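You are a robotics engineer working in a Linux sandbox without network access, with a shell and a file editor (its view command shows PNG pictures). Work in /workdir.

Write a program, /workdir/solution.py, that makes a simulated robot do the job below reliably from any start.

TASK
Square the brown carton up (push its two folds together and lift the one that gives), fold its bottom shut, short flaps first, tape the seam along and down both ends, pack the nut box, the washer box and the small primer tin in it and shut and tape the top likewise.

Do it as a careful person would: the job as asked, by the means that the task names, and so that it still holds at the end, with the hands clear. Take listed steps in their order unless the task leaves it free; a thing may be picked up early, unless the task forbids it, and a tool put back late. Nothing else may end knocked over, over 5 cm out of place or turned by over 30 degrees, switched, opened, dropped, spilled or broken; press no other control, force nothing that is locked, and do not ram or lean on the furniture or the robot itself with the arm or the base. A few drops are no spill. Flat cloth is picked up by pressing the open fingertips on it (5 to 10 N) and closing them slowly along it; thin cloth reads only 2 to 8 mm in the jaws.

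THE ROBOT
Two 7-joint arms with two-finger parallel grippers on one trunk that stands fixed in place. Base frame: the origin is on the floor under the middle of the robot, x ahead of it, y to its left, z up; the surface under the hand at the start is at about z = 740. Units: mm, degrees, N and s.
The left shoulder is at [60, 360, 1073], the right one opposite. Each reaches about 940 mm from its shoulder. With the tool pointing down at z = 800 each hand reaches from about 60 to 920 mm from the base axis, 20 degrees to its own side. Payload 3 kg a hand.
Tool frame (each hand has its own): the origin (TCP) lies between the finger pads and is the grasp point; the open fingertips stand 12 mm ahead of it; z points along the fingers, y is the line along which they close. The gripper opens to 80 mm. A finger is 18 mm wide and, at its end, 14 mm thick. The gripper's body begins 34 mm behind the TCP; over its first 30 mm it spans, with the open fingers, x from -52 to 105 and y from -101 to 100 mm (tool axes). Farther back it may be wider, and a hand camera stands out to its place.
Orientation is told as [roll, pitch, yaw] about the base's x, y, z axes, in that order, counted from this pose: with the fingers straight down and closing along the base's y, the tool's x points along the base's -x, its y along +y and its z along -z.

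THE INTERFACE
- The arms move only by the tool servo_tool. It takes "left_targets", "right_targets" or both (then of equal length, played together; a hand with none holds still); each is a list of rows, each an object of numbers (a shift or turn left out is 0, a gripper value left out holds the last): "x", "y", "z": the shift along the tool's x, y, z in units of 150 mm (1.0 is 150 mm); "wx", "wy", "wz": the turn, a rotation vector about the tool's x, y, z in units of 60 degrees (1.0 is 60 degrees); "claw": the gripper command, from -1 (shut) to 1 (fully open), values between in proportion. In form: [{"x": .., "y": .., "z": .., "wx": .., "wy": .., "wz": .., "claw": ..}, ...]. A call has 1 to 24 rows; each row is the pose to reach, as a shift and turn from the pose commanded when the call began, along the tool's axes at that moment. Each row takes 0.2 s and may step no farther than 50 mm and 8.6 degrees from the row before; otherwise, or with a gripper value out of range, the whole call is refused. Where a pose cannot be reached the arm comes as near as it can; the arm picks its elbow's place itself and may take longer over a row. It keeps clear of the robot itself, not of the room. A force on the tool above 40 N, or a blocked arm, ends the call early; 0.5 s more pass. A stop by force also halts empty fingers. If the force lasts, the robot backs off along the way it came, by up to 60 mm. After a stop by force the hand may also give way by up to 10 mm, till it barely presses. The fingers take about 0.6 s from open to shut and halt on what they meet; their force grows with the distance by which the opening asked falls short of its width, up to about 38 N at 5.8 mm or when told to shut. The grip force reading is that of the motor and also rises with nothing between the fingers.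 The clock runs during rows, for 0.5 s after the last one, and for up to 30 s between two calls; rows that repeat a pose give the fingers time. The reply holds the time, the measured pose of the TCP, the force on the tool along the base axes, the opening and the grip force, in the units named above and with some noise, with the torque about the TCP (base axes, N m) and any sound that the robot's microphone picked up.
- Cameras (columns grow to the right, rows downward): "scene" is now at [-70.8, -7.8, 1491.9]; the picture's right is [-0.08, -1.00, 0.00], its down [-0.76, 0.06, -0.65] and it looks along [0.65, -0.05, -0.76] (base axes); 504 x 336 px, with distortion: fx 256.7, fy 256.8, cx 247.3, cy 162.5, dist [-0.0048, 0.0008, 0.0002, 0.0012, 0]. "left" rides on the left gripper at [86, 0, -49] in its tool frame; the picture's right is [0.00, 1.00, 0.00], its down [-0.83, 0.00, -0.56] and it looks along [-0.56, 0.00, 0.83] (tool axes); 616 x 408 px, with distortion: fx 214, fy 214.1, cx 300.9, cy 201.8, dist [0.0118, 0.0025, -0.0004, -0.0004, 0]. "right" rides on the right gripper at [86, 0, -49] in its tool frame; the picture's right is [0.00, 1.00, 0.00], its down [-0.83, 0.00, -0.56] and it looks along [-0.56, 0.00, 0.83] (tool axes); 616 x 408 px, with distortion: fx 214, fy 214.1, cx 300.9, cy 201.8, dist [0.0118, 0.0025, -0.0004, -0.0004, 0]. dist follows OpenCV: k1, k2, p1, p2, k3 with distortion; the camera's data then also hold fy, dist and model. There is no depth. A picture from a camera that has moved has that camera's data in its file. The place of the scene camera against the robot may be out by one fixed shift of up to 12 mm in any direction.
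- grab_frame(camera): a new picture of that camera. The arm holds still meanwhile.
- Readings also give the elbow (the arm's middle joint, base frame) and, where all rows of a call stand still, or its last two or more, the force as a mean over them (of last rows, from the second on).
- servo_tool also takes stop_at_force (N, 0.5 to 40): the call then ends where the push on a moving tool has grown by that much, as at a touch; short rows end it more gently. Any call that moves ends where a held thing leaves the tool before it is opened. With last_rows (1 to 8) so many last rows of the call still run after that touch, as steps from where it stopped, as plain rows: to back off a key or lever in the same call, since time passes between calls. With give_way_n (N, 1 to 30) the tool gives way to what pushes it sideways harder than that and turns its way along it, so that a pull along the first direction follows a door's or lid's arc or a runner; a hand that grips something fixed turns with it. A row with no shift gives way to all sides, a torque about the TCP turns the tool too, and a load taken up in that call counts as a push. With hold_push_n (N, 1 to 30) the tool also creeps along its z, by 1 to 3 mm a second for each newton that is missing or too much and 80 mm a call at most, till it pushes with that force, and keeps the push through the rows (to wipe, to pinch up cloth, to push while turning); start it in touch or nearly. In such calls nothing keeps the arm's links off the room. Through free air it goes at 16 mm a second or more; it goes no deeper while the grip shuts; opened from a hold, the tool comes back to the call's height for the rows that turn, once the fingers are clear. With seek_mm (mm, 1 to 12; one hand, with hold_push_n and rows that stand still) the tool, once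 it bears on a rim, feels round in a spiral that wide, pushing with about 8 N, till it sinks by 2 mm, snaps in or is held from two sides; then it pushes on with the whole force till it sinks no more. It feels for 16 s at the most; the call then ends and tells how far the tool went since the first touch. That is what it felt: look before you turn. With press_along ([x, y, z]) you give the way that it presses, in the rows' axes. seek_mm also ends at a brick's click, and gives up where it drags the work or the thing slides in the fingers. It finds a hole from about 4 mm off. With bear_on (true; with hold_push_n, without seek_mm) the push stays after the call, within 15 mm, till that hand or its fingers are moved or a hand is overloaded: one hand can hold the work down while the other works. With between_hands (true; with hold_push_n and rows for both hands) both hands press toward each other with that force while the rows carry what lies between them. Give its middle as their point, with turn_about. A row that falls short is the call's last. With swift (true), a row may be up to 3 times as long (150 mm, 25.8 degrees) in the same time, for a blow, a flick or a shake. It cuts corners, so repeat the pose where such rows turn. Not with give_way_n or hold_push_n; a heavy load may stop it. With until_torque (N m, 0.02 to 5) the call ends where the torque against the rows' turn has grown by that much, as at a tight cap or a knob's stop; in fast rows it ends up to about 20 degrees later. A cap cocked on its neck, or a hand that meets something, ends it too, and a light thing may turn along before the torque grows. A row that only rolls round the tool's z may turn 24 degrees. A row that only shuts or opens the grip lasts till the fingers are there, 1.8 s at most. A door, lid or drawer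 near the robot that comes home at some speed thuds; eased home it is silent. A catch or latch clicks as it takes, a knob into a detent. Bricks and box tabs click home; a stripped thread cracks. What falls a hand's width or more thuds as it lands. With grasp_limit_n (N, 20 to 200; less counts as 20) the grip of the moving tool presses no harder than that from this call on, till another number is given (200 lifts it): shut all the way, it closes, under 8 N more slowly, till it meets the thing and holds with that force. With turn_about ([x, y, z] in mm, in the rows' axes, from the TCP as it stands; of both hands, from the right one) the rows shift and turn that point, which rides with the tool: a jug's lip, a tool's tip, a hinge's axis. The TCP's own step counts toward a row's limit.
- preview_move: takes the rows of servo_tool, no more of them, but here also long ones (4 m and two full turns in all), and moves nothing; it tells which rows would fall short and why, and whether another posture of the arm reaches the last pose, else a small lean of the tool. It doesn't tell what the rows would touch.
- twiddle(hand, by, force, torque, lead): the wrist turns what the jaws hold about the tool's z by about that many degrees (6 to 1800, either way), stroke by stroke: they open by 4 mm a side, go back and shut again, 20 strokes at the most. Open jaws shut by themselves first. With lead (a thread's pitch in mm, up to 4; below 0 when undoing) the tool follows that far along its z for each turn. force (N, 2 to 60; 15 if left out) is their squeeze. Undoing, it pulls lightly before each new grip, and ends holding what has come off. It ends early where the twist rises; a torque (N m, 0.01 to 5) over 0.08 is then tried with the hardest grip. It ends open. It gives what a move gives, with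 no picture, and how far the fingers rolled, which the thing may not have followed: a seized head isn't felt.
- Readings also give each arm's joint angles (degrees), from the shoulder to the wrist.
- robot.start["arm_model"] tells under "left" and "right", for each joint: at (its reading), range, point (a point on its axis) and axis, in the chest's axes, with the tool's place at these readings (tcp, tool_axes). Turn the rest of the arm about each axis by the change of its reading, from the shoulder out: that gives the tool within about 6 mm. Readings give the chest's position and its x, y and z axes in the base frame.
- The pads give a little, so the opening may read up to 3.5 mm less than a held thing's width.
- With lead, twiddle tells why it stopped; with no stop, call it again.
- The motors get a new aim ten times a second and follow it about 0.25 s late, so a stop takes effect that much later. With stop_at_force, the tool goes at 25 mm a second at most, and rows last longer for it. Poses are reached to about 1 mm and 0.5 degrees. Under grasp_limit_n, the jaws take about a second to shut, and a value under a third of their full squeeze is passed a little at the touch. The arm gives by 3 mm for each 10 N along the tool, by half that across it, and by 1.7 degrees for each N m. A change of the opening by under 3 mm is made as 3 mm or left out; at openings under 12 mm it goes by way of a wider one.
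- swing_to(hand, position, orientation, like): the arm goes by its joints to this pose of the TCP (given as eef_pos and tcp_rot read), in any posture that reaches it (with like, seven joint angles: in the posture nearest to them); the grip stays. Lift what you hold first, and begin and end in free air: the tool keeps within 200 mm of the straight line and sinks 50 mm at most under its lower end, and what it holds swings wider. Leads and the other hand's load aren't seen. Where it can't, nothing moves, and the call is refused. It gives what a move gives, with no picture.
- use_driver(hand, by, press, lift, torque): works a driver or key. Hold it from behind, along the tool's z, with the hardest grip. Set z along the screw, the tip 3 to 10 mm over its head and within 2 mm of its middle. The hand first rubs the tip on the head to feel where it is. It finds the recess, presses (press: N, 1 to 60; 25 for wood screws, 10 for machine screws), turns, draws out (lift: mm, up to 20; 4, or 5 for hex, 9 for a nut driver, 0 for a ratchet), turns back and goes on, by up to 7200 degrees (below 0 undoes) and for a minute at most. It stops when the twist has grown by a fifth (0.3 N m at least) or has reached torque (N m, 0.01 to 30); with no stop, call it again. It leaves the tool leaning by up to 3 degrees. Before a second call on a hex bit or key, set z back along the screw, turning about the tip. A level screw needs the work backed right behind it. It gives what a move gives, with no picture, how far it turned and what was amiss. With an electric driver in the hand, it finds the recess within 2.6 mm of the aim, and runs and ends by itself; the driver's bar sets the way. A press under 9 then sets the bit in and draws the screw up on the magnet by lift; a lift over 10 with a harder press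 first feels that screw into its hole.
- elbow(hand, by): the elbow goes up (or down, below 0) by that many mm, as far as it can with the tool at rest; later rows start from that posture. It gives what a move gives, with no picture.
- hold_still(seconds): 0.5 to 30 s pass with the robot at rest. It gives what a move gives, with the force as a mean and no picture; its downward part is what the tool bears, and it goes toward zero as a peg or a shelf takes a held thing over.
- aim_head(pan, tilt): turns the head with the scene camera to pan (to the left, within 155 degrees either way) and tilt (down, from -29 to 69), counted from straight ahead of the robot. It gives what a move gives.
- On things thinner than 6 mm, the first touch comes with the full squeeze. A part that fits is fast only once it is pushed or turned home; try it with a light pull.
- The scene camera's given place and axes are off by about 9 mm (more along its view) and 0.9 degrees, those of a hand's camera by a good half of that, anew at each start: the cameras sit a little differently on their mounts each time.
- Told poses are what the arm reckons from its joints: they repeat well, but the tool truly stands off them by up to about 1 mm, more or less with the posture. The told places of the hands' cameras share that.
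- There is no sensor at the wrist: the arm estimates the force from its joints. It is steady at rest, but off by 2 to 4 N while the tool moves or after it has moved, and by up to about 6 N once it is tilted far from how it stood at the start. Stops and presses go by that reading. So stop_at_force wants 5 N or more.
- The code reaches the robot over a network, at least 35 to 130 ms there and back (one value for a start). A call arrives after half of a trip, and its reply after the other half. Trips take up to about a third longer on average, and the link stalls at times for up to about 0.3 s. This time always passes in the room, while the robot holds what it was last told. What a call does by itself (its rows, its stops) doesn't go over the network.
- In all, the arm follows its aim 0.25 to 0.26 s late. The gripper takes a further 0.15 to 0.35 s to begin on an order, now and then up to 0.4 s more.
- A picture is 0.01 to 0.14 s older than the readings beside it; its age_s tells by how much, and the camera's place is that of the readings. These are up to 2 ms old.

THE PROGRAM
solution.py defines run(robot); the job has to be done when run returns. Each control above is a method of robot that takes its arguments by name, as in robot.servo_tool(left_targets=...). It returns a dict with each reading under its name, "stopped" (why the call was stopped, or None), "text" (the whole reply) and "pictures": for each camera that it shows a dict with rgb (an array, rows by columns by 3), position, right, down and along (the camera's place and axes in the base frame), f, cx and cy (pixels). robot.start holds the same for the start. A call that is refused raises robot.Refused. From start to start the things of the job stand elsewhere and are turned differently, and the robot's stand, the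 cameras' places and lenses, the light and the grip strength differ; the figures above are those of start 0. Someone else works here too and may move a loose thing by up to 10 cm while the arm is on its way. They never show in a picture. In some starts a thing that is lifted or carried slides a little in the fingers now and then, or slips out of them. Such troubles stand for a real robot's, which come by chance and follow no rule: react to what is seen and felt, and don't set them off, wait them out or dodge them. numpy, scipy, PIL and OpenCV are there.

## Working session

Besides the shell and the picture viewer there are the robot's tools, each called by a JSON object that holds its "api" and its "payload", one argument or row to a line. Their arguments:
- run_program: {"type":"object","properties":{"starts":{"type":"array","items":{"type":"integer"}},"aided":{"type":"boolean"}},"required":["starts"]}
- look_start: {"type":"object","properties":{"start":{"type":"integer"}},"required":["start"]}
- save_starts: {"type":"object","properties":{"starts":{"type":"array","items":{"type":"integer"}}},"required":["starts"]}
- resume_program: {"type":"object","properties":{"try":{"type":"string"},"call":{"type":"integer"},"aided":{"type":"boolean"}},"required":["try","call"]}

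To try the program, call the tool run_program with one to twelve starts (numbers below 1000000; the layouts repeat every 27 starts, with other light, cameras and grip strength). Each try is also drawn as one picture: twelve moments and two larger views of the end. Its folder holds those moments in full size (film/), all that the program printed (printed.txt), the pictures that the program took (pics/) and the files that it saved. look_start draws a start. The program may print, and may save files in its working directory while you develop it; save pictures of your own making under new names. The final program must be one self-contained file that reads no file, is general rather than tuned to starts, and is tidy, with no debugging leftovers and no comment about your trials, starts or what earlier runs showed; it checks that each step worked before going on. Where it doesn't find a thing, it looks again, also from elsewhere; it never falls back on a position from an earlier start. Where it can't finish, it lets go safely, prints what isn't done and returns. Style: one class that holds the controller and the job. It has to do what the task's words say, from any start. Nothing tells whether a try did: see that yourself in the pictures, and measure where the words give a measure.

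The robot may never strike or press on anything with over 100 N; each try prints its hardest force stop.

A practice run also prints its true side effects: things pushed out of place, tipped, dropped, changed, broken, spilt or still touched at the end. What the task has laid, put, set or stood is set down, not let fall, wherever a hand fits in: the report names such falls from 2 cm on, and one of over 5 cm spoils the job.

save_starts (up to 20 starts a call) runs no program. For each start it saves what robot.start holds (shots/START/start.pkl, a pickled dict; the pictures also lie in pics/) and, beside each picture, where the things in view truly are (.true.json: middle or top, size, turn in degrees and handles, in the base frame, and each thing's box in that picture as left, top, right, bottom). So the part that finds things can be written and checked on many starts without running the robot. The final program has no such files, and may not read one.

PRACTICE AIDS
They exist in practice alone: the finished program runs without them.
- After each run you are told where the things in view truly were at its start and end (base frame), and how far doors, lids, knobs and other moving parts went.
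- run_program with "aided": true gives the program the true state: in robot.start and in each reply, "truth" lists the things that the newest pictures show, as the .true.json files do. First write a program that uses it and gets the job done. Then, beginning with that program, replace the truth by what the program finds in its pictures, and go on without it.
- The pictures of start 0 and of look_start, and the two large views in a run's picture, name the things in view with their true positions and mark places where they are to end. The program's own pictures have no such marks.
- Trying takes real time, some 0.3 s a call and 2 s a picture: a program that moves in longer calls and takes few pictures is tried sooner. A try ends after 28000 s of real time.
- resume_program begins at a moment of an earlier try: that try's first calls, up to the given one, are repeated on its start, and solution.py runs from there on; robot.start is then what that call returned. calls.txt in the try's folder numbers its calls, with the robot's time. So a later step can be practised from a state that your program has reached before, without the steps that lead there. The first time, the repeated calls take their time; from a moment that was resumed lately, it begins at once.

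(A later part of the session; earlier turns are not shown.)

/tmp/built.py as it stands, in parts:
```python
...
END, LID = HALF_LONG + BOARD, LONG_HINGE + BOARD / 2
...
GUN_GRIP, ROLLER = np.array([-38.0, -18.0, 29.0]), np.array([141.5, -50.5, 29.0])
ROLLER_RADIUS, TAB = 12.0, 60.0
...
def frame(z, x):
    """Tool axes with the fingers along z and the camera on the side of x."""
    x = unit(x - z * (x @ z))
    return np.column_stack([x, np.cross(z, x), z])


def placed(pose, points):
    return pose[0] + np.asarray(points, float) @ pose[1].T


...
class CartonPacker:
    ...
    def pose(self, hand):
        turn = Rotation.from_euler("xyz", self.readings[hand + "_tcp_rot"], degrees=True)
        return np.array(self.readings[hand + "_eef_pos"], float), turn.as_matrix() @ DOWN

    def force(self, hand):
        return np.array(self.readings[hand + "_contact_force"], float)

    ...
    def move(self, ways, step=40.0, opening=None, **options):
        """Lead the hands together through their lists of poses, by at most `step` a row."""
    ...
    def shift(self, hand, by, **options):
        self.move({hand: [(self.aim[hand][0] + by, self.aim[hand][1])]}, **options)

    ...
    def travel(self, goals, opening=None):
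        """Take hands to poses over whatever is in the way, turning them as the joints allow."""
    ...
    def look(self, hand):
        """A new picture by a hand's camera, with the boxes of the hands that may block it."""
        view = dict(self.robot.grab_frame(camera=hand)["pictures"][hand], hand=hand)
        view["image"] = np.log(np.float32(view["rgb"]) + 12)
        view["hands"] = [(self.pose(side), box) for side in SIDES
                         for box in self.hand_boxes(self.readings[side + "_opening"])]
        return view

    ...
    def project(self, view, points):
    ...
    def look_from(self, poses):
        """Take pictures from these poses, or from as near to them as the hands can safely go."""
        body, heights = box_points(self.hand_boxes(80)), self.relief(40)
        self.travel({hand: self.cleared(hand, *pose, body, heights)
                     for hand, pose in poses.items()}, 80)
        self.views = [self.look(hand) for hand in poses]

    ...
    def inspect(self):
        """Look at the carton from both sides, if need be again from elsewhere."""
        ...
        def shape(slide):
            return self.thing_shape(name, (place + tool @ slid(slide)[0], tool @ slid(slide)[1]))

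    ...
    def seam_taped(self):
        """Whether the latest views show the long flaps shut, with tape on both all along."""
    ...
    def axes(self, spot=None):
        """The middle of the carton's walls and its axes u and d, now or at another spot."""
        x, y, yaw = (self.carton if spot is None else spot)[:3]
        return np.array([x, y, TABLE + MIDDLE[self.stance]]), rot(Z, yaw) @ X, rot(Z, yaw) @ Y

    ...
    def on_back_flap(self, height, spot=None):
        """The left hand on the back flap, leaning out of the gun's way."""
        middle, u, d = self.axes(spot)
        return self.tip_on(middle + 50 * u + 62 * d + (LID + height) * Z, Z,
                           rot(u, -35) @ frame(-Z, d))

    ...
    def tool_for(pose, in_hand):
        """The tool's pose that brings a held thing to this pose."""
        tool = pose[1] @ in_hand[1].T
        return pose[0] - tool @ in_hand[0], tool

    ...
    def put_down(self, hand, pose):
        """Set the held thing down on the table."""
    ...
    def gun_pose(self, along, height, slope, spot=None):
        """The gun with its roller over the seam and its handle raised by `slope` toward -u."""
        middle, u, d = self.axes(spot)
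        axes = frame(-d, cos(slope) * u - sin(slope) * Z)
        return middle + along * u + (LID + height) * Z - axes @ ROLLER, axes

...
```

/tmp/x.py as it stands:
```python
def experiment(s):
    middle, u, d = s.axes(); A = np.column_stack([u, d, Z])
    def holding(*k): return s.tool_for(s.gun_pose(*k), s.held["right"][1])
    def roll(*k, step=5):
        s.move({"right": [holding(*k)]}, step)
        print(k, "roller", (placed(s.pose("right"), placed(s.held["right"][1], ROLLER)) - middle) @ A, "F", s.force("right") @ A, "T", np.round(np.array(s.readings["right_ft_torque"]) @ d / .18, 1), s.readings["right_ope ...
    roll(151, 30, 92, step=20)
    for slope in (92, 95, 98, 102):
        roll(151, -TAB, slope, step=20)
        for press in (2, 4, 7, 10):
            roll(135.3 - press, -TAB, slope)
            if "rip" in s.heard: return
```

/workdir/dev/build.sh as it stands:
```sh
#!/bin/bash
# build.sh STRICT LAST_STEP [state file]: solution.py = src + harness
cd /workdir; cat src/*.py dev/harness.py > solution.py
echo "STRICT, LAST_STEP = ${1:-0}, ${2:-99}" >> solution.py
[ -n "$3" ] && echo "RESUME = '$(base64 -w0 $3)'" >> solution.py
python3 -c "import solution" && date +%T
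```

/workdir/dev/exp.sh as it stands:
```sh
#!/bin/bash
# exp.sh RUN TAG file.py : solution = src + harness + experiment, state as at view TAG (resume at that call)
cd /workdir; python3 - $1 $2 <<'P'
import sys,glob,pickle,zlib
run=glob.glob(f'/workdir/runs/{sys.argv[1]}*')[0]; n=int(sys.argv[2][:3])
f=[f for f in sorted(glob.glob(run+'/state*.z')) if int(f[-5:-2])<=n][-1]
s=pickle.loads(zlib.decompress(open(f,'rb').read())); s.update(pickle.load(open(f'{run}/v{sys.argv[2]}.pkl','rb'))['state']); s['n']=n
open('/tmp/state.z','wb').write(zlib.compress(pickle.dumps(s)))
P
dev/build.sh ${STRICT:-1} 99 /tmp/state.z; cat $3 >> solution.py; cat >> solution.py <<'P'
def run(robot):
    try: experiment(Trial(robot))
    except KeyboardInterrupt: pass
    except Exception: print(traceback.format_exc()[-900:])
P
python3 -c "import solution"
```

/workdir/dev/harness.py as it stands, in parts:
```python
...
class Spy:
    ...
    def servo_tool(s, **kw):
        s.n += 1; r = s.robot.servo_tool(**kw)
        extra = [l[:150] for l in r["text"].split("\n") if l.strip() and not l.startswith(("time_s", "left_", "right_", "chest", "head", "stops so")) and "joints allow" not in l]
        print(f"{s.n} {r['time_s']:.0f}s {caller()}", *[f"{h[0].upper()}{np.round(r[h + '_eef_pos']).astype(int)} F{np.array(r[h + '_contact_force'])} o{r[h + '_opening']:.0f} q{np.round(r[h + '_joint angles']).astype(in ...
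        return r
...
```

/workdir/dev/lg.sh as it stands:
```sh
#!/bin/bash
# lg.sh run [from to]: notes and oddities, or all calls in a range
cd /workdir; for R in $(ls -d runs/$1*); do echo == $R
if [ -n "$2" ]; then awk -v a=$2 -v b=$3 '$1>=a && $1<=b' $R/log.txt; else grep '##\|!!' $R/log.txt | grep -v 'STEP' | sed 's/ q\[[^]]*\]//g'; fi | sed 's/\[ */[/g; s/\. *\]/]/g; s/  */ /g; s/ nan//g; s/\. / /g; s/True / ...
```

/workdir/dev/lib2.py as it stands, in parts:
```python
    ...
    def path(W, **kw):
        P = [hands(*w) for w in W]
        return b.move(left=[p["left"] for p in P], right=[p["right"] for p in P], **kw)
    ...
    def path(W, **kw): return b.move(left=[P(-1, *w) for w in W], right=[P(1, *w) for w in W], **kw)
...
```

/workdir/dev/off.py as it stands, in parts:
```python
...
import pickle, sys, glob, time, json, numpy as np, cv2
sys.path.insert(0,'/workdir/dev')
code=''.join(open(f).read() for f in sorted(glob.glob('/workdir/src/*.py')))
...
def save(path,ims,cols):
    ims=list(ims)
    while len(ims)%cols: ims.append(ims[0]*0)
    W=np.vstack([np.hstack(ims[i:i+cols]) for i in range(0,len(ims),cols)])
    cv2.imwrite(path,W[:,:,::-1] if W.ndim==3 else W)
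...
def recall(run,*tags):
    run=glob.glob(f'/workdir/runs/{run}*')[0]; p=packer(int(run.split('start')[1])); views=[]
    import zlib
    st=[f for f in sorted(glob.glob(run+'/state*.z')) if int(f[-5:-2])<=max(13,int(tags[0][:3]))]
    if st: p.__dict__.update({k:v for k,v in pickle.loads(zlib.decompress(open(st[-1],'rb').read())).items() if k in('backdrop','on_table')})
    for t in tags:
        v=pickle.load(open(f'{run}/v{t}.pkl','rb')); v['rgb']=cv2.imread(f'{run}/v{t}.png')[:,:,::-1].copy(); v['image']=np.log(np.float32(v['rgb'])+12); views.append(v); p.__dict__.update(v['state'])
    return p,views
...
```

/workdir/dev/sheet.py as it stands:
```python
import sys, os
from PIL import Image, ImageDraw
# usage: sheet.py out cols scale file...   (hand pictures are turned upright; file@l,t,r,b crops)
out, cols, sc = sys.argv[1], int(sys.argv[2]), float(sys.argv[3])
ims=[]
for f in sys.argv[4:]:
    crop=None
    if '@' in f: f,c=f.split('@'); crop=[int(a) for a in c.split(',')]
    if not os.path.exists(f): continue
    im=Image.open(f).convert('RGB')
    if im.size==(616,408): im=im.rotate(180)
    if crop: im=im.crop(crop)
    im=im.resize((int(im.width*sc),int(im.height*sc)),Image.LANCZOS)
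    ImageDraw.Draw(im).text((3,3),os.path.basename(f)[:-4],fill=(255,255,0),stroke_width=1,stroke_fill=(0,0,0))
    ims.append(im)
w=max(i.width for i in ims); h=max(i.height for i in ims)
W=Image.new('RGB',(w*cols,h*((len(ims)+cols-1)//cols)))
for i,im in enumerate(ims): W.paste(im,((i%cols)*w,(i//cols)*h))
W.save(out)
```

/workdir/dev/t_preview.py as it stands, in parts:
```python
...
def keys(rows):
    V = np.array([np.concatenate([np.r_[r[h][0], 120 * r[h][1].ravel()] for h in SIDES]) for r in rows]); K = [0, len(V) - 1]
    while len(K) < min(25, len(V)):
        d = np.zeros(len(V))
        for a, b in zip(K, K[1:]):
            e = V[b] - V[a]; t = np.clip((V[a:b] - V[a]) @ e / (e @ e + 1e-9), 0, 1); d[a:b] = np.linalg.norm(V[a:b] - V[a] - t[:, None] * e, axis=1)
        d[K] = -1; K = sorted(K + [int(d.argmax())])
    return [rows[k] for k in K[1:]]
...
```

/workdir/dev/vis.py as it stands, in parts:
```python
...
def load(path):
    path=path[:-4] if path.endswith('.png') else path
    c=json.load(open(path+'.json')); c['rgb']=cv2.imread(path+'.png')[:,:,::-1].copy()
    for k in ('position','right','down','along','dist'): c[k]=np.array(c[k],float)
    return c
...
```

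```bash
cd /workdir; cat > /tmp/x0.py <<'E'
def gunner(s):
    middle, u, d = s.axes(); A = np.column_stack([u, d, Z])
    def holding(*k): return s.tool_for(s.gun_pose(*k), s.held["right"][1])
    def roll(*k, step=5):
        s.move({"right": [holding(*k)]}, step)
        print(np.array(k), "roller", (placed(s.pose("right"), placed(s.held["right"][1], ROLLER)) - middle - LID * Z) @ A, "F", s.force("right") @ A, "T", np.round(np.array(s.readings["right_ft_torque"]) @ d / .18, 1), s.readings["right_opening"], s.heard)
    return roll
E
cp /tmp/x0.py /tmp/x.py; cat >> /tmp/x.py <<'E'
def experiment(s):
    roll = gunner(s)
    roll(151, 30, 96, step=20); roll(151, -60, 96, step=20)
    for h in (-60, -52, -44, -36, -28, -20, -12, -4): roll(127, h, 96)
    roll(127, 6, 96); roll(123, 11.5, 94); 
    for a, h in ((111, 13), (108, 12.5), (104, 12), (100, 11.5), (96, 11), (92, 10.5), (88, 10), (80, 10), (70, 10), (60, 10)): roll(a, h, 92)
E
dev/exp.sh 059 115r /tmp/x.py; python3 dev/sheet.py /tmp/o.png 2 1 runs/045_start7/end_wall_l.png runs/045_start7/end_wall_r.png runs/046_start7/t_50_r.png runs/046_start7/fault_l.png
```

```text
09:02:56
```

{"api": "resume_program", "payload": {
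  "try": "059_start12",
  "call": 115,
  "aided": false
}}

```text
start 12: the program ran to its end; ended at 284 s after 24 calls; force stops 0; side effects: parcel back bottom is still touched; parcel front bottom is still touched; parcel gun is still touched; picture: runs/061_start12/film.png
truly, at the start (base frame, mm): nut box middle [540.0, 126.0, 759.0], turned -112.0 degrees; brown carton inside top [651.0, -181.0, 828.0], turned -137.0 degrees; washer box middle [722.0, 37.0, 756.0], turned -117.0 degrees; small primer tin middle [614.0, 237.0, 760.0], turned 70.0 degrees; brown carton back bottom flap middle [493.0, -260.0, 752.0], turned to 0.0 degrees (shut 90.0, open 0.0); brown carton back wall middle [557.0, -329.0, 752.0], turned to 178.0 degrees (shut 90.0, open 0.0); brown carton right bottom flap middle [470.0, -287.0, 745.0], turned to -0.0 degrees (shut 90.0, open 0.0); brown carton front bottom flap middle [617.0, -145.0, 742.0], turned to 0.0 degrees (shut 90.0, open 0.0); brown carton back top flap middle [621.0, -398.0, 752.0], turned to 0.0 degrees (shut 90.0, open 0.0); brown carton left bottom flap middle [646.0, -124.0, 749.0], turned to 0.0 degrees (shut 90.0, open 0.0); brown carton left wall middle [707.0, -190.0, 749.0], turned to 2.0 degrees (shut 90.0, open 0.0); brown carton front top flap middle [745.0, -282.0, 742.0], turned to 0.0 degrees (shut 90.0, open 0.0); brown carton left top flap middle [768.0, -256.0, 749.0], turned to 0.0 degrees (shut 90.0, open 0.0)
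truly, at the end (base frame, mm): brown carton middle [613.0, -270.0, 876.0], turned 8.0 degrees; nut box middle [540.0, 126.0, 759.0], turned -112.0 degrees; brown carton inside top [601.0, -185.0, 921.0], turned 8.0 degrees; washer box middle [740.0, 189.0, 756.0], turned -20.0 degrees; small primer tin middle [614.0, 237.0, 760.0], turned 70.0 degrees; brown carton left bottom flap middle [523.0, -195.0, 923.0], turned to 90.0 degrees (shut 90.0, open 0.0); red tape gun middle [715.0, -168.0, 1080.0], turned -176.0 degrees; brown carton left wall middle [480.0, -201.0, 876.0], turned to 89.9 degrees (shut 90.0, open 0.0); brown carton front bottom flap middle [607.0, -228.0, 927.0], turned to 90.3 degrees (shut 90.0, open 0.0); brown carton back bottom flap middle [595.0, -141.0, 927.0], turned to 90.3 degrees (shut 90.0, open 0.0); brown carton back wall middle [589.0, -98.0, 876.0], turned to 90.1 degrees (shut 90.0, open 0.0); brown carton left top flap middle [480.0, -201.0, 787.0], turned to 0.0 degrees (shut 90.0, open 0.0); brown carton right bottom flap middle [679.0, -174.0, 923.0], turned to 90.0 degrees (shut 90.0, open 0.0); brown carton back top flap middle [589.0, -100.0, 783.0], turned to 2.0 degrees (shut 90.0, open 0.0); brown carton right wall middle [721.0, -168.0, 876.0], turned to 89.9 degrees (shut 90.0, open 0.0); carton leaflet middle [967.0, -318.0, 873.0], turned -87.0 degrees
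truly, parts that move: brown carton back bottom flap turns from 90 (shut) to 0 (open) degrees: 0 at the start, 0 to 90.3 on the way, 90.3 at the end; brown carton back wall turns from 90 (shut) to 0 (open) degrees: 178 at the start, 90.1 to 178 on the way, 90.1 at the end; brown carton right bottom flap turns from 90 (shut) to 0 (open) degrees: -0 at the start, -0 to 90 on the way, 90 at the end; brown carton front bottom flap turns from 90 (shut) to 0 (open) degrees: 0 at the start, 0 to 90.3 on the way, 90.3 at the end; brown carton back top flap turns from 90 (shut) to 0 (open) degrees: 0 at the start, 0 to 2 on the way, 2 at the end; brown carton left bottom flap turns from 90 (shut) to 0 (open) degrees: 0 at the start, 0 to 90 on the way, 90 at the end; brown carton left wall turns from 90 (shut) to 0 (open) degrees: 2 at the start, 2 to 89.9 on the way, 89.9 at the end; brown carton front top flap turns from 90 (shut) to 0 (open) degrees: 0 at the start, 0 to 0 on the way, 0 at the end
[151  30  96] roller [150.9   0.6  29.8] F [-4.6  0.3 -6.1] T 1.2 22.0 
[151 -60  96] roller [151.7   0.  -60.9] F [-1.9 -0.6 -5. ] T 0.8 22.0 
[127 -60  96] roller [131.8  -0.8 -60.9] F [ 2.5  0.6 -5.3] T -3.5 22.0 
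[127 -52  96] roller [131.3  -1.1 -53.1] F [ 0.   0.9 -8. ] T -3.0 22.4 
[127 -44  96] roller [131.1  -1.1 -45. ] F [-0.3  0.2 -8. ] T -2.9 22.4 heard: rip
[127 -36  96] roller [130.9  -1.8 -36.4] F [ 1.2 -1.1 -7.9] T -3.1 22.4 heard: rip
[127 -28  96] roller [130.7  -1.3 -29.1] F [ 1.4 -1.1 -8.2] T -2.7 22.4 
[127 -20  96] roller [131.   -1.4 -21.2] F [ 0.6  0.4 -6.4] T -2.1 22.4 
[127 -12  96] roller [131.   -1.3 -12.7] F [ 0.7  0.7 -6.5] T -2.0 22.4 
[127  -4  96] roller [130.8  -1.5  -4.7] F [-0.7  0.4 -8.7] T -1.1 22.4 heard: rip
[127   6  96] roller [127.5  -0.7   5.6] F [-2.4 -0.6 -7.9] T 0.3 22.0 
[123.   11.5  94. ] roller [122.3  -0.2  11.3] F [-2.4  0.3 -7. ] T 0.1 22.0 
[111  13  92] roller [111.2   0.1  12.5] F [-2.7  0.7 -7.5] T 0.3 22.0 
[108.   12.5  92. ] roller [108.    0.3  12.2] F [-1.   1.  -6.3] T 0.3 22.0 
[104  12  92] roller [104.1  -0.1  12.6] F [-3.1  0.2 -7.2] T 0.3 22.0 
[100.   11.5  92. ] roller [100.1  -0.1  11.6] F [-2.9  0.  -5.7] T 0.6 22.0 
[96 11 92] roller [95.5 -0.1 11.5] F [-2.4 -1.1 -4.1] T 0.5 22.0 
[92.  10.5 92. ] roller [92.   0.1 11.1] F [-1.7 -0.1 -3.8] T 0.5 22.0 
[88 10 92] roller [87.7 -0.4 11.3] F [-2.3 -1.8 -4.2] T 0.7 22.0 heard: rip
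[80 10 92] roller [79.9 -0.3 11.1] F [-1.4  0.7 -0.4] T 0.7 22.0 
[70 10 92] roller [68.9  0.  11.2] F [-0.9  0.8 -1.7] T 1.1 22.0 heard: rip
[60 10 92] roller [59.8 -0.2 11.1] F [-1.3 -0.8 -2.3] T 1.4 22.0
```

View /tmp/o.png

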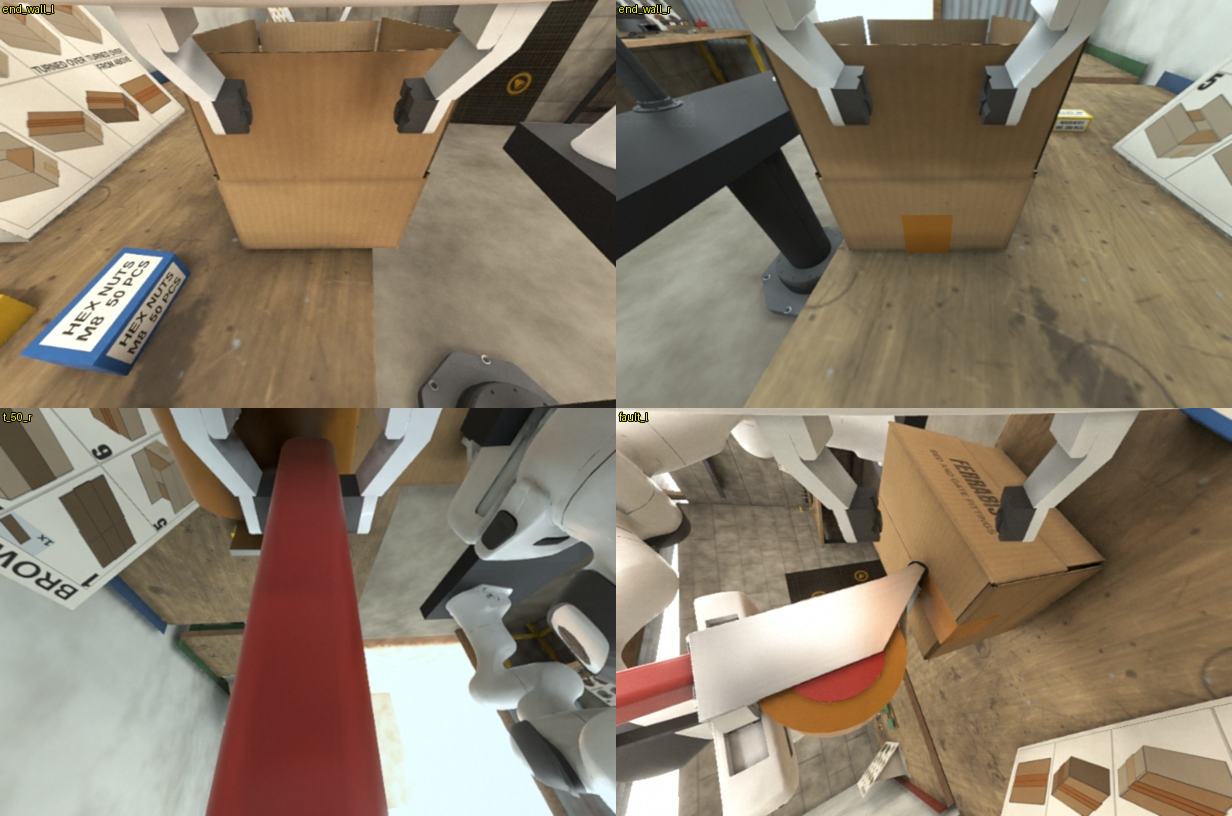

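```bash
cd /workdir; cp /tmp/x0.py /tmp/x.py; cat >> /tmp/x.py <<'E'
def experiment(s):
    roll = gunner(s); middle, u, d = s.axes()
    roll(151, 30, 96, step=20); roll(151, -47, 96, step=20)
    for a in (134.5, 133.5, 132.5, 131, 129): 
        roll(a, -47, 96)
        if s.heard: break
    roll(141, -47, 96); roll(141, 18, 96, step=10); roll(80, 18, 92, step=10); roll(80, 8.5, 92); roll(50, 8.5, 92)
    place, tool = s.aim["left"]
    s.move({"left": [(place + 40 * Z - 20 * u, tool), (place + 50 * Z + 160 * d, tool)]})
    s.travel({"left": s.on_back_flap(40)}, 76); s.look("left")
    s.move({"left": [s.on_back_flap(-7)]}, step=8)
    roll(45, 18, 90); roll(-40, 18, 65, step=15); roll(-45, 8.5, 63); roll(-80, 8.5, 45, step=15); roll(-110, 7, 30, step=15)
    for k in ((-END + 2, 7.5, 25), (-END - 6, 7, 20), (-END - 10.5, 2, 20), (-END - 12, -5, 20), (-END - 10.5, -18, 18), (-END - 10, -28, 15), (-END - 10, -38, 15), (-END - 10, -48, 15), (-END - 10, -58, 15), (-END - 10, -58, 40), (-END - 10, -58, 51)): roll(*k, step=12)
    roll(-END - 32, -TAB, 48, step=15); s.shift("right", 60 * Z - 20 * u - 150 * d); s.shift("left", 60 * Z)
    s.put_down("right", s.gun_home); s.inspect(); print(s.seam_taped())
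    s.look_from({"left": (middle - 150 * u + 100 * Z, frame(-Z, -u)), "right": (middle + 150 * u + 100 * Z, frame(-Z, u))})
E
dev/exp.sh 059 115r /tmp/x.py
```

```text
09:04:29
```

{"api": "resume_program", "payload": {
  "try": "059_start12",
  "call": 115,
  "aided": true
}}

```text
start 12: the program ran to its end; ended at 330 s after 47 calls; force stops 0; side effects: none; picture: runs/062_start12/film.png
truly, at the start (base frame, mm): nut box middle [540.0, 126.0, 759.0], turned -112.0 degrees; brown carton inside top [651.0, -181.0, 828.0], turned -137.0 degrees; washer box middle [722.0, 37.0, 756.0], turned -117.0 degrees; small primer tin middle [614.0, 237.0, 760.0], turned 70.0 degrees; brown carton back bottom flap middle [493.0, -260.0, 752.0], turned to 0.0 degrees (shut 90.0, open 0.0); brown carton back wall middle [557.0, -329.0, 752.0], turned to 178.0 degrees (shut 90.0, open 0.0); brown carton right bottom flap middle [470.0, -287.0, 745.0], turned to -0.0 degrees (shut 90.0, open 0.0); brown carton front bottom flap middle [617.0, -145.0, 742.0], turned to 0.0 degrees (shut 90.0, open 0.0); brown carton back top flap middle [621.0, -398.0, 752.0], turned to 0.0 degrees (shut 90.0, open 0.0); brown carton left bottom flap middle [646.0, -124.0, 749.0], turned to 0.0 degrees (shut 90.0, open 0.0); brown carton left wall middle [707.0, -190.0, 749.0], turned to 2.0 degrees (shut 90.0, open 0.0); brown carton front top flap middle [745.0, -282.0, 742.0], turned to 0.0 degrees (shut 90.0, open 0.0); brown carton left top flap middle [768.0, -256.0, 749.0], turned to 0.0 degrees (shut 90.0, open 0.0)
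truly, at the end (base frame, mm): brown carton middle [614.0, -270.0, 876.0], turned 8.0 degrees; nut box middle [540.0, 126.0, 759.0], turned -112.0 degrees; brown carton inside top [602.0, -184.0, 921.0], turned 8.0 degrees; washer box middle [740.0, 189.0, 756.0], turned -20.0 degrees; small primer tin middle [614.0, 237.0, 760.0], turned 70.0 degrees; brown carton right bottom flap middle [679.0, -173.0, 923.0], turned to 90.0 degrees (shut 90.0, open 0.0); brown carton left bottom flap middle [524.0, -195.0, 923.0], turned to 90.0 degrees (shut 90.0, open 0.0); brown carton right wall middle [722.0, -167.0, 876.0], turned to 89.9 degrees (shut 90.0, open 0.0); brown carton left wall middle [481.0, -201.0, 876.0], turned to 89.9 degrees (shut 90.0, open 0.0); brown carton back bottom flap middle [595.0, -141.0, 927.0], turned to 90.3 degrees (shut 90.0, open 0.0); brown carton front bottom flap middle [608.0, -227.0, 927.0], turned to 90.2 degrees (shut 90.0, open 0.0); brown carton back wall middle [589.0, -98.0, 876.0], turned to 90.1 degrees (shut 90.0, open 0.0); brown carton right top flap middle [722.0, -167.0, 787.0], turned to -0.0 degrees (shut 90.0, open 0.0); brown carton left top flap middle [481.0, -201.0, 787.0], turned to 0.0 degrees (shut 90.0, open 0.0); brown carton back top flap middle [590.0, -100.0, 783.0], turned to 2.0 degrees (shut 90.0, open 0.0); brown carton front top flap middle [614.0, -270.0, 783.0], turned to 0.6 degrees (shut 90.0, open 0.0)
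truly, parts that move: brown carton back bottom flap turns from 90 (shut) to 0 (open) degrees: 0 at the start, 0 to 90.3 on the way, 90.3 at the end; brown carton back wall turns from 90 (shut) to 0 (open) degrees: 178 at the start, 90.1 to 178 on the way, 90.1 at the end; brown carton right bottom flap turns from 90 (shut) to 0 (open) degrees: -0 at the start, -0 to 90 on the way, 90 at the end; brown carton front bottom flap turns from 90 (shut) to 0 (open) degrees: 0 at the start, 0 to 90.3 on the way, 90.2 at the end; brown carton back top flap turns from 90 (shut) to 0 (open) degrees: 0 at the start, 0 to 2.1 on the way, 2 at the end; brown carton left bottom flap turns from 90 (shut) to 0 (open) degrees: 0 at the start, 0 to 90 on the way, 90 at the end; brown carton left wall turns from 90 (shut) to 0 (open) degrees: 2 at the start, 2 to 89.9 on the way, 89.9 at the end; brown carton front top flap turns from 90 (shut) to 0 (open) degrees: 0 at the start, 0 to 0.6 on the way, 0.6 at the end
2. ] roller [78.4 -0.3 10.6] F [-0.9 -0.4  1.7] T 2.1 22.0 heard: snap, rip
[50.   8.5 92. ] roller [48.9 -0.3 10.5] F [-2.   0.1  3. ] T 0.9 22.0 heard: rip
[45 18 90] roller [44.4 -0.5 17.5] F [-2.4  0.1 -7.8] T 0.8 22.0 
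[-40  18  65] roller [-40.5   0.4  17. ] F [-1.7  0.6 -5.4] T 1.4 22.0 heard: rip
[-45.    8.5  63. ] roller [-41.8   0.4  11.8] F [-0.2  0.6  3.4] T -1.8 22.0 heard: rip
[-80.    8.5  45. ] roller [-77.4  -0.5  10.8] F [-2.1  0.4  1.9] T -2.7 22.0 heard: rip
[-110    7   30] roller [-107.5   -0.2   10.7] F [-1.5  0.2 -1.1] T -2.4 22.0 heard: rip
[-121.3    7.5   25. ] roller [-120.6   -1.    10.2] F [-4.1 -0.5 -0.6] T -2.2 22.0 
[-129.3    7.    20. ] roller [-129.8   -1.     5. ] F [-1.   1.3 -6.4] T 1.8 22.0 
[-133.8    2.    20. ] roller [-134.1   -1.6    2.1] F [-2.3 -0.2 -5.6] T 1.9 22.0 
[-135.3   -5.    20. ] roller [-135.5   -1.1   -4.8] F [-3.3 -0.4 -7.3] T 2.3 22.0 
[-133.8  -18.    18. ] roller [-134.8   -0.8  -19.5] F [-2.3 -0.9 -5.2] T 1.6 22.0 
[-133.3  -28.    15. ] roller [-134.6   -0.5  -30. ] F [-4.5 -0.6 -6.7] T 2.9 22.0 
[-133.3  -38.    15. ] roller [-134.3   -0.8  -39.7] F [-5.3 -0.6 -5.5] T 3.0 22.0 
[-133.3  -48.    15. ] roller [-134.6   -0.6  -49.7] F [-4.6  0.  -5.6] T 2.8 22.0 
[-133.3  -58.    15. ] roller [-134.5   -0.8  -60.3] F [-5.6 -0.4 -5.6] T 3.4 22.0 
[-133.3  -58.    40. ] roller [-133.2    0.   -58.2] F [-5.1  0.2 -8.1] T 2.0 22.0 
[-133.3  -58.    51. ] roller [-133.5   -0.7  -58.9] F [-4.8 -0.9 -6.8] T 1.9 22.0 heard: snap
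[-155.3  -60.    48. ] roller [-155.7    0.   -61. ] F [-2.6 -0.7 -6.5] T 1.3 22.0 
False
 * Z, frame(-Z, u))})
    ~~~~~~~~~~~^^^^^^^^^^^^^^^^^^^^^^^^^^^^^^^^^^^^^^^^^^^^^^^^^^^^^^^^^^^^^^^^^^^^^^^^^^^^^^^^^^^^^^^^^^^^^^^^^^^^^^^^^^^^
  File "solution.py", line 648, in look_from
    self.travel({hand: self.cleared(hand, *pose, body, heights)
    ~~~~~~~~~~~^^^^^^^^^^^^^^^^^^^^^^^^^^^^^^^^^^^^^^^^^^^^^^^^
                 for hand, pose in poses.items()}, 80)
                 ^^^^^^^^^^^^^^^^^^^^^^^^^^^^^^^^^^^^^
  File "solution.py", line 325, in travel
    self.move(ways, 49, opening)
    ~~~~~~~~~^^^^^^^^^^^^^^^^^^^
  File "solution.py", line 205, in move
    self.review({hand: way[-1] for hand, way in part.items()}, "stop_at_force" in options)
    ~~~~~~~~~~~^^^^^^^^^^^^^^^^^^^^^^^^^^^^^^^^^^^^^^^^^^^^^^^^^^^^^^^^^^^^^^^^^^^^^^^^^^^
  File "solution.py", line 226, in review
    raise RuntimeError(stopped or "a pose was out of reach")
RuntimeError: a pose was out of reach
```

```bash
cd /workdir; W=250 dev/lg.sh 062; ls runs/062*/v*.png; python3 dev/sheet.py /tmp/o.png 3 0.9 $(ls runs/062*/v*.png | sed -n '3p;5,9p')
```

```text
== runs/062_start12
123 268s experiment R[782 -159 1057] F[1 1 -5.5] o22 !! heard: rip
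127 274s experiment R[718 -168 1117] F[-0.8 -0.5 1.7] o22 !! heard: snap, rip
128 276s experiment R[689 -172 1117] F[-2 -0.2 3] o22 !! heard: rip
134 288s experiment R[516 -196 1122] F[-1.8 0.4 -5.4] o22 !! heard: rip
135 289s experiment R[505 -198 1114] F[-0.3 0.6 3.4] o22 !! heard: rip
136 291s experiment R[419 -210 1088] F[-2.1 0.1 1.9] o22 !! heard: rip
137 293s experiment R[354 -219 1054] F[-1.5 0 -1.1] o22 !! heard: rip
148 304s experiment R[382 -215 1030] F[-4.6 -1.6 -6.8] o22 !! heard: snap
153 hold tape gun e0.48 n70 [0.1 -0.6 -0.4 0.7]
158 measure tape gun m0.69 e0.38 [674.9 -627.5 -7.5] err [1.9 0.5 -0.5] tilt 0
161 carton e0.23 e0.23 n595 [602.3 -185.1 8.1 89.5 81.5 94.5 81.8 95] drift [1.1 -1 0.1] err [0.8 -1.1 0.1 -0.8 -8.7 4.5 -8.5 5] 1s
161 share orange 0.0
161 share orange 0.0
162 330s travel<experiment L[480 -171 996] F[-0.4 -0.2 -0.1] o79 R[728 -189 991] F[-1.3 -0.8 -1.5] o80 !! left hand out of reach, approached as far as the arm can: row 13 (row 13: the arm would meet the other arm; short by 10.0 mm and 4.0 degrees)
runs/062_start12/v116l.png
runs/062_start12/v117r.png
runs/062_start12/v131l.png
runs/062_start12/v153r.png
runs/062_start12/v158r.png
runs/062_start12/v160l.png
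runs/062_start12/v161r.png
```

View /tmp/o.png

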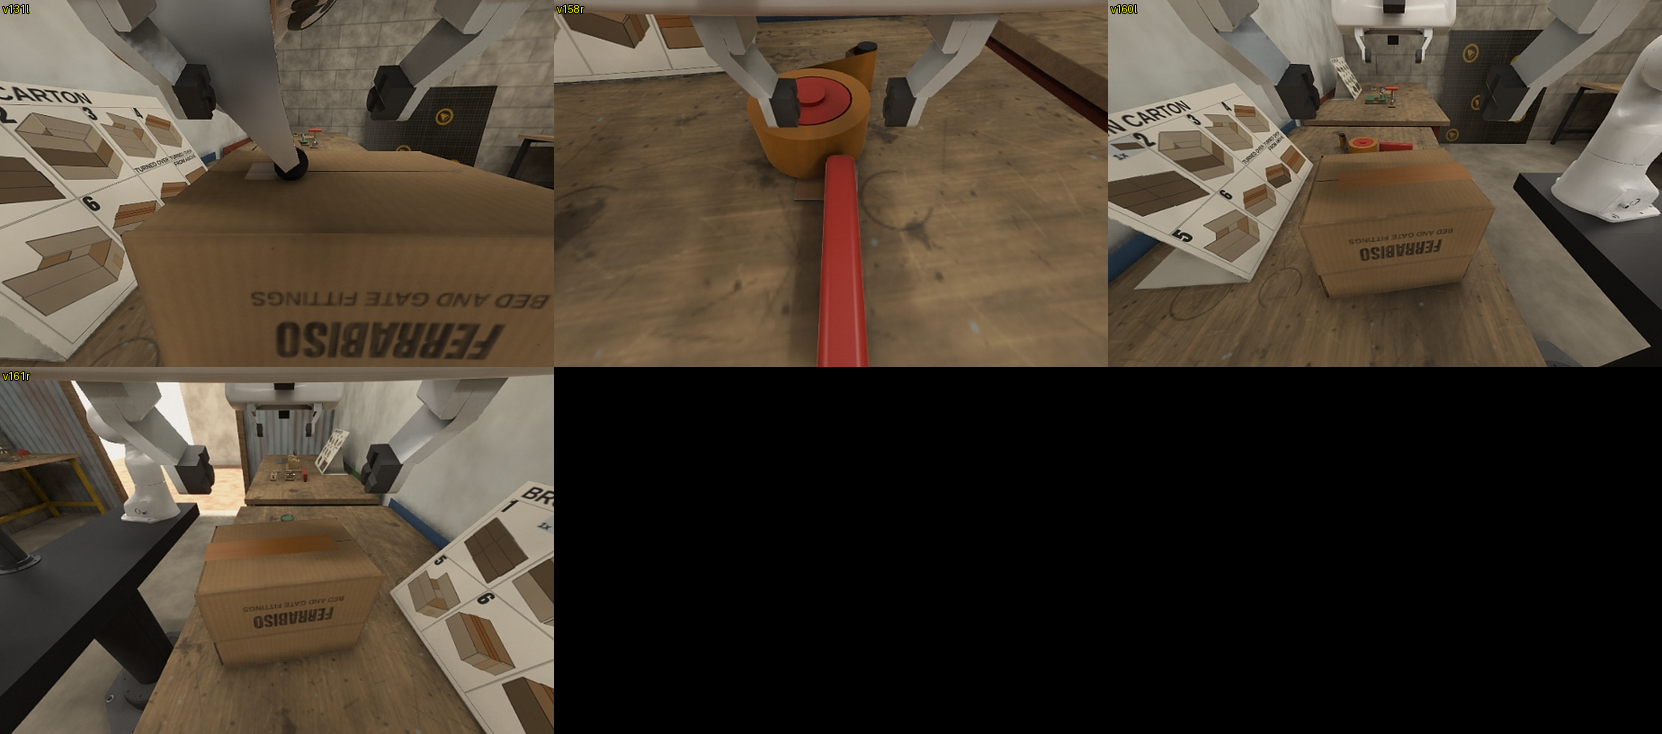

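```bash
cd /workdir; head -12 runs/062*/printed.txt; python3 - <<'E'
import sys; sys.path.insert(0,'/workdir/dev')
from off import *
p,views=recall('062','160l','161r'); m,u,d=p.axes(); ims=[]
for v in views:
    g=np.stack(np.meshgrid(np.arange(-140,140,.4),np.arange(-60,60,.4)),-1); P=m+(LID+.5)*Z+g[...,:1]*u+g[...,1:]*d
    px=np.float32(p.project(v,P.reshape(-1,3))).reshape(*g.shape)
    im=cv2.remap(v['rgb'],px,None,cv2.INTER_CUBIC); ims.append(np.uint8(np.clip(im*1.5,0,255)))
    L=cv2.remap(v['image'],px,None,cv2.INTER_LINEAR); c=-np.diff(L)-p.table_colour[v['hand']]
    ims.append(np.uint8(np.clip(c.sum(2)*300,0,255))[...,None].repeat(3,2))
    for a in (-110,-70,-20,20,60,100): j=int((a+140)/.4); print(a,c[115:135,j-8:j+8].mean((0,1)),c[30:60,j-8:j+8].mean((0,1)))
save('/tmp/o.png',ims,2)
E
```

```text
[151  30  96] roller [151.6   0.3  29.7] F [-4.5  0.4 -6.2] T 1.2 22.0 
[151 -47  96] roller [150.8  -0.6 -47.9] F [-3.6 -0.7 -5.4] T 1.1 22.0 
[134.5 -47.   96. ] roller [135.7  -0.2 -47.8] F [-2.1 -1.2 -5.3] T -0.5 22.0 
[133.5 -47.   96. ] roller [135.7  -0.3 -47.6] F [-2.   1.  -6.3] T -1.2 22.0 
[132.5 -47.   96. ] roller [135.5  -0.5 -48.5] F [-0.1  0.7 -6.6] T -2.0 22.0 
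[131 -47  96] roller [135.1  -0.5 -47.9] F [ 1.1  0.9 -5.5] T -2.7 22.0 heard: rip
[141 -47  96] roller [140.6  -0.  -47.6] F [-4.2 -0.3 -7.1] T 0.8 22.0 
[141  18  96] roller [140.4  -0.5  17. ] F [-3.5 -0.6 -6.7] T 1.4 22.0 
[80 18 92] roller [78.6 -0.9 17.1] F [-1.4 -0.5 -7.6] T 1.3 22.0 
[80.   8.5 92. ] roller [78.4 -0.3 10.6] F [-0.9 -0.4  1.7] T 2.1 22.0 heard: snap, rip
[50.   8.5 92. ] roller [48.9 -0.3 10.5] F [-2.   0.1  3. ] T 0.9 22.0 heard: rip
[45 18 90] roller [44.4 -0.5 17.5] F [-2.4  0.1 -7.8] T 0.8 22.0 
-110 [0.15 0.14] [0.04 0.05]
-70 [0.16 0.12] [0.04 0.07]
-20 [0.19 0.19] [0.05 0.07]
20 [0.19 0.23] [0.05 0.08]
60 [0.16 0.16] [0.05 0.07]
100 [0.04 0.07] [0.05 0.07]
-110 [0.13 0.08] [0.03 0.04]
-70 [0.15 0.12] [0.04 0.05]
-20 [0.21 0.39] [0.03 0.05]
20 [0.22 0.44] [0.03 0.06]
60 [0.18 0.26] [0.03 0.06]
100 [0.02 0.05] [0.03 0.05]
```

View /tmp/o.png

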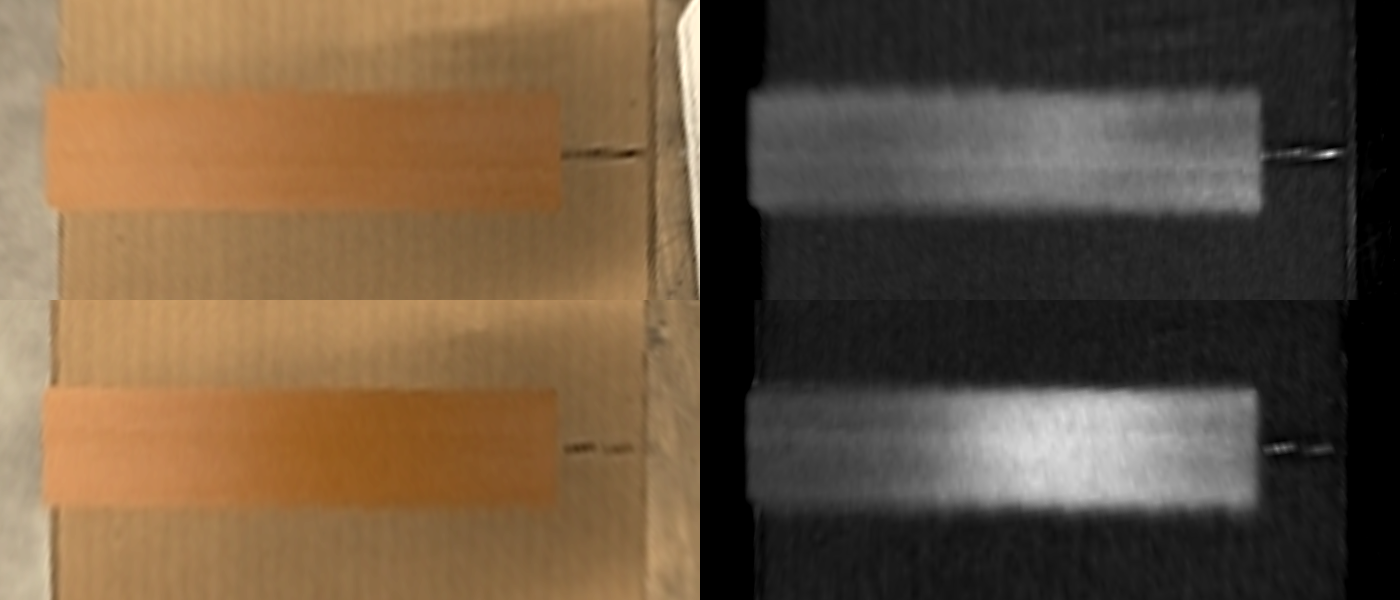

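```bash
cd /workdir; ls runs/062*/film | tail -4; python3 - <<'E'
import cv2,glob,numpy as np
fs=sorted(glob.glob('/workdir/runs/062*/film/*.png'))[-3:]
ims=[cv2.imread(f) for f in fs]; print(ims[0].shape)
h,w=ims[0].shape[:2]
cv2.imwrite('/tmp/o.png',np.hstack([cv2.resize(i[int(h*.25):int(h*.7),int(w*.45):int(w*.75)],None,fx=3,fy=3,interpolation=cv2.INTER_CUBIC) for i in ims]))
E
cat > solution.py <<'E'
def run(robot):
    r = robot.servo_tool(left_targets=[dict(claw=-1)] * 6, right_targets=[dict(claw=-1)] * 6)
    print(r["left_grip_force"], r["right_grip_force"], r["left_opening"])
E
grep -h "t_50\|fault" -A3 runs/032_start6/printed.txt | grep -o "o2[0-9.]* g[0-9.]*" | head -2; grep -ho "o2[12][0-9.]* g[0-9.]*" runs/0[0-3]*_start6/printed.txt | sort | uniq -c | sort -rn | head -3; python3 -c "
import pickle
for s in range(27):
    t=pickle.load(open(f'/workdir/shots/{s}/start.pkl','rb'))
    if s==0: print(t.keys())
"
```

```text
08_325s.png
09_325s.png
10_330s.png
11_330s.png
(400, 640, 3)
      3 o22.0 g30.9
      2 o22.0 g31.2
      2 o22.0 g30.8
dict_keys(['stopped', 'text', 'time_s', 'left_eef_pos', 'left_tcp_rot', 'left_contact_force', 'left_ft_torque', 'left_opening', 'left_grip_force', 'left_joint angles', 'left_elbow', 'right_eef_pos', 'right_tcp_rot', 'right_contact_force', 'right_ft_torque', 'right_opening', 'right_grip_force', 'right_joint angles', 'right_elbow', 'chest position', 'chest axes', 'head pan, tilt', 'pictures', 'arm_model'])
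```

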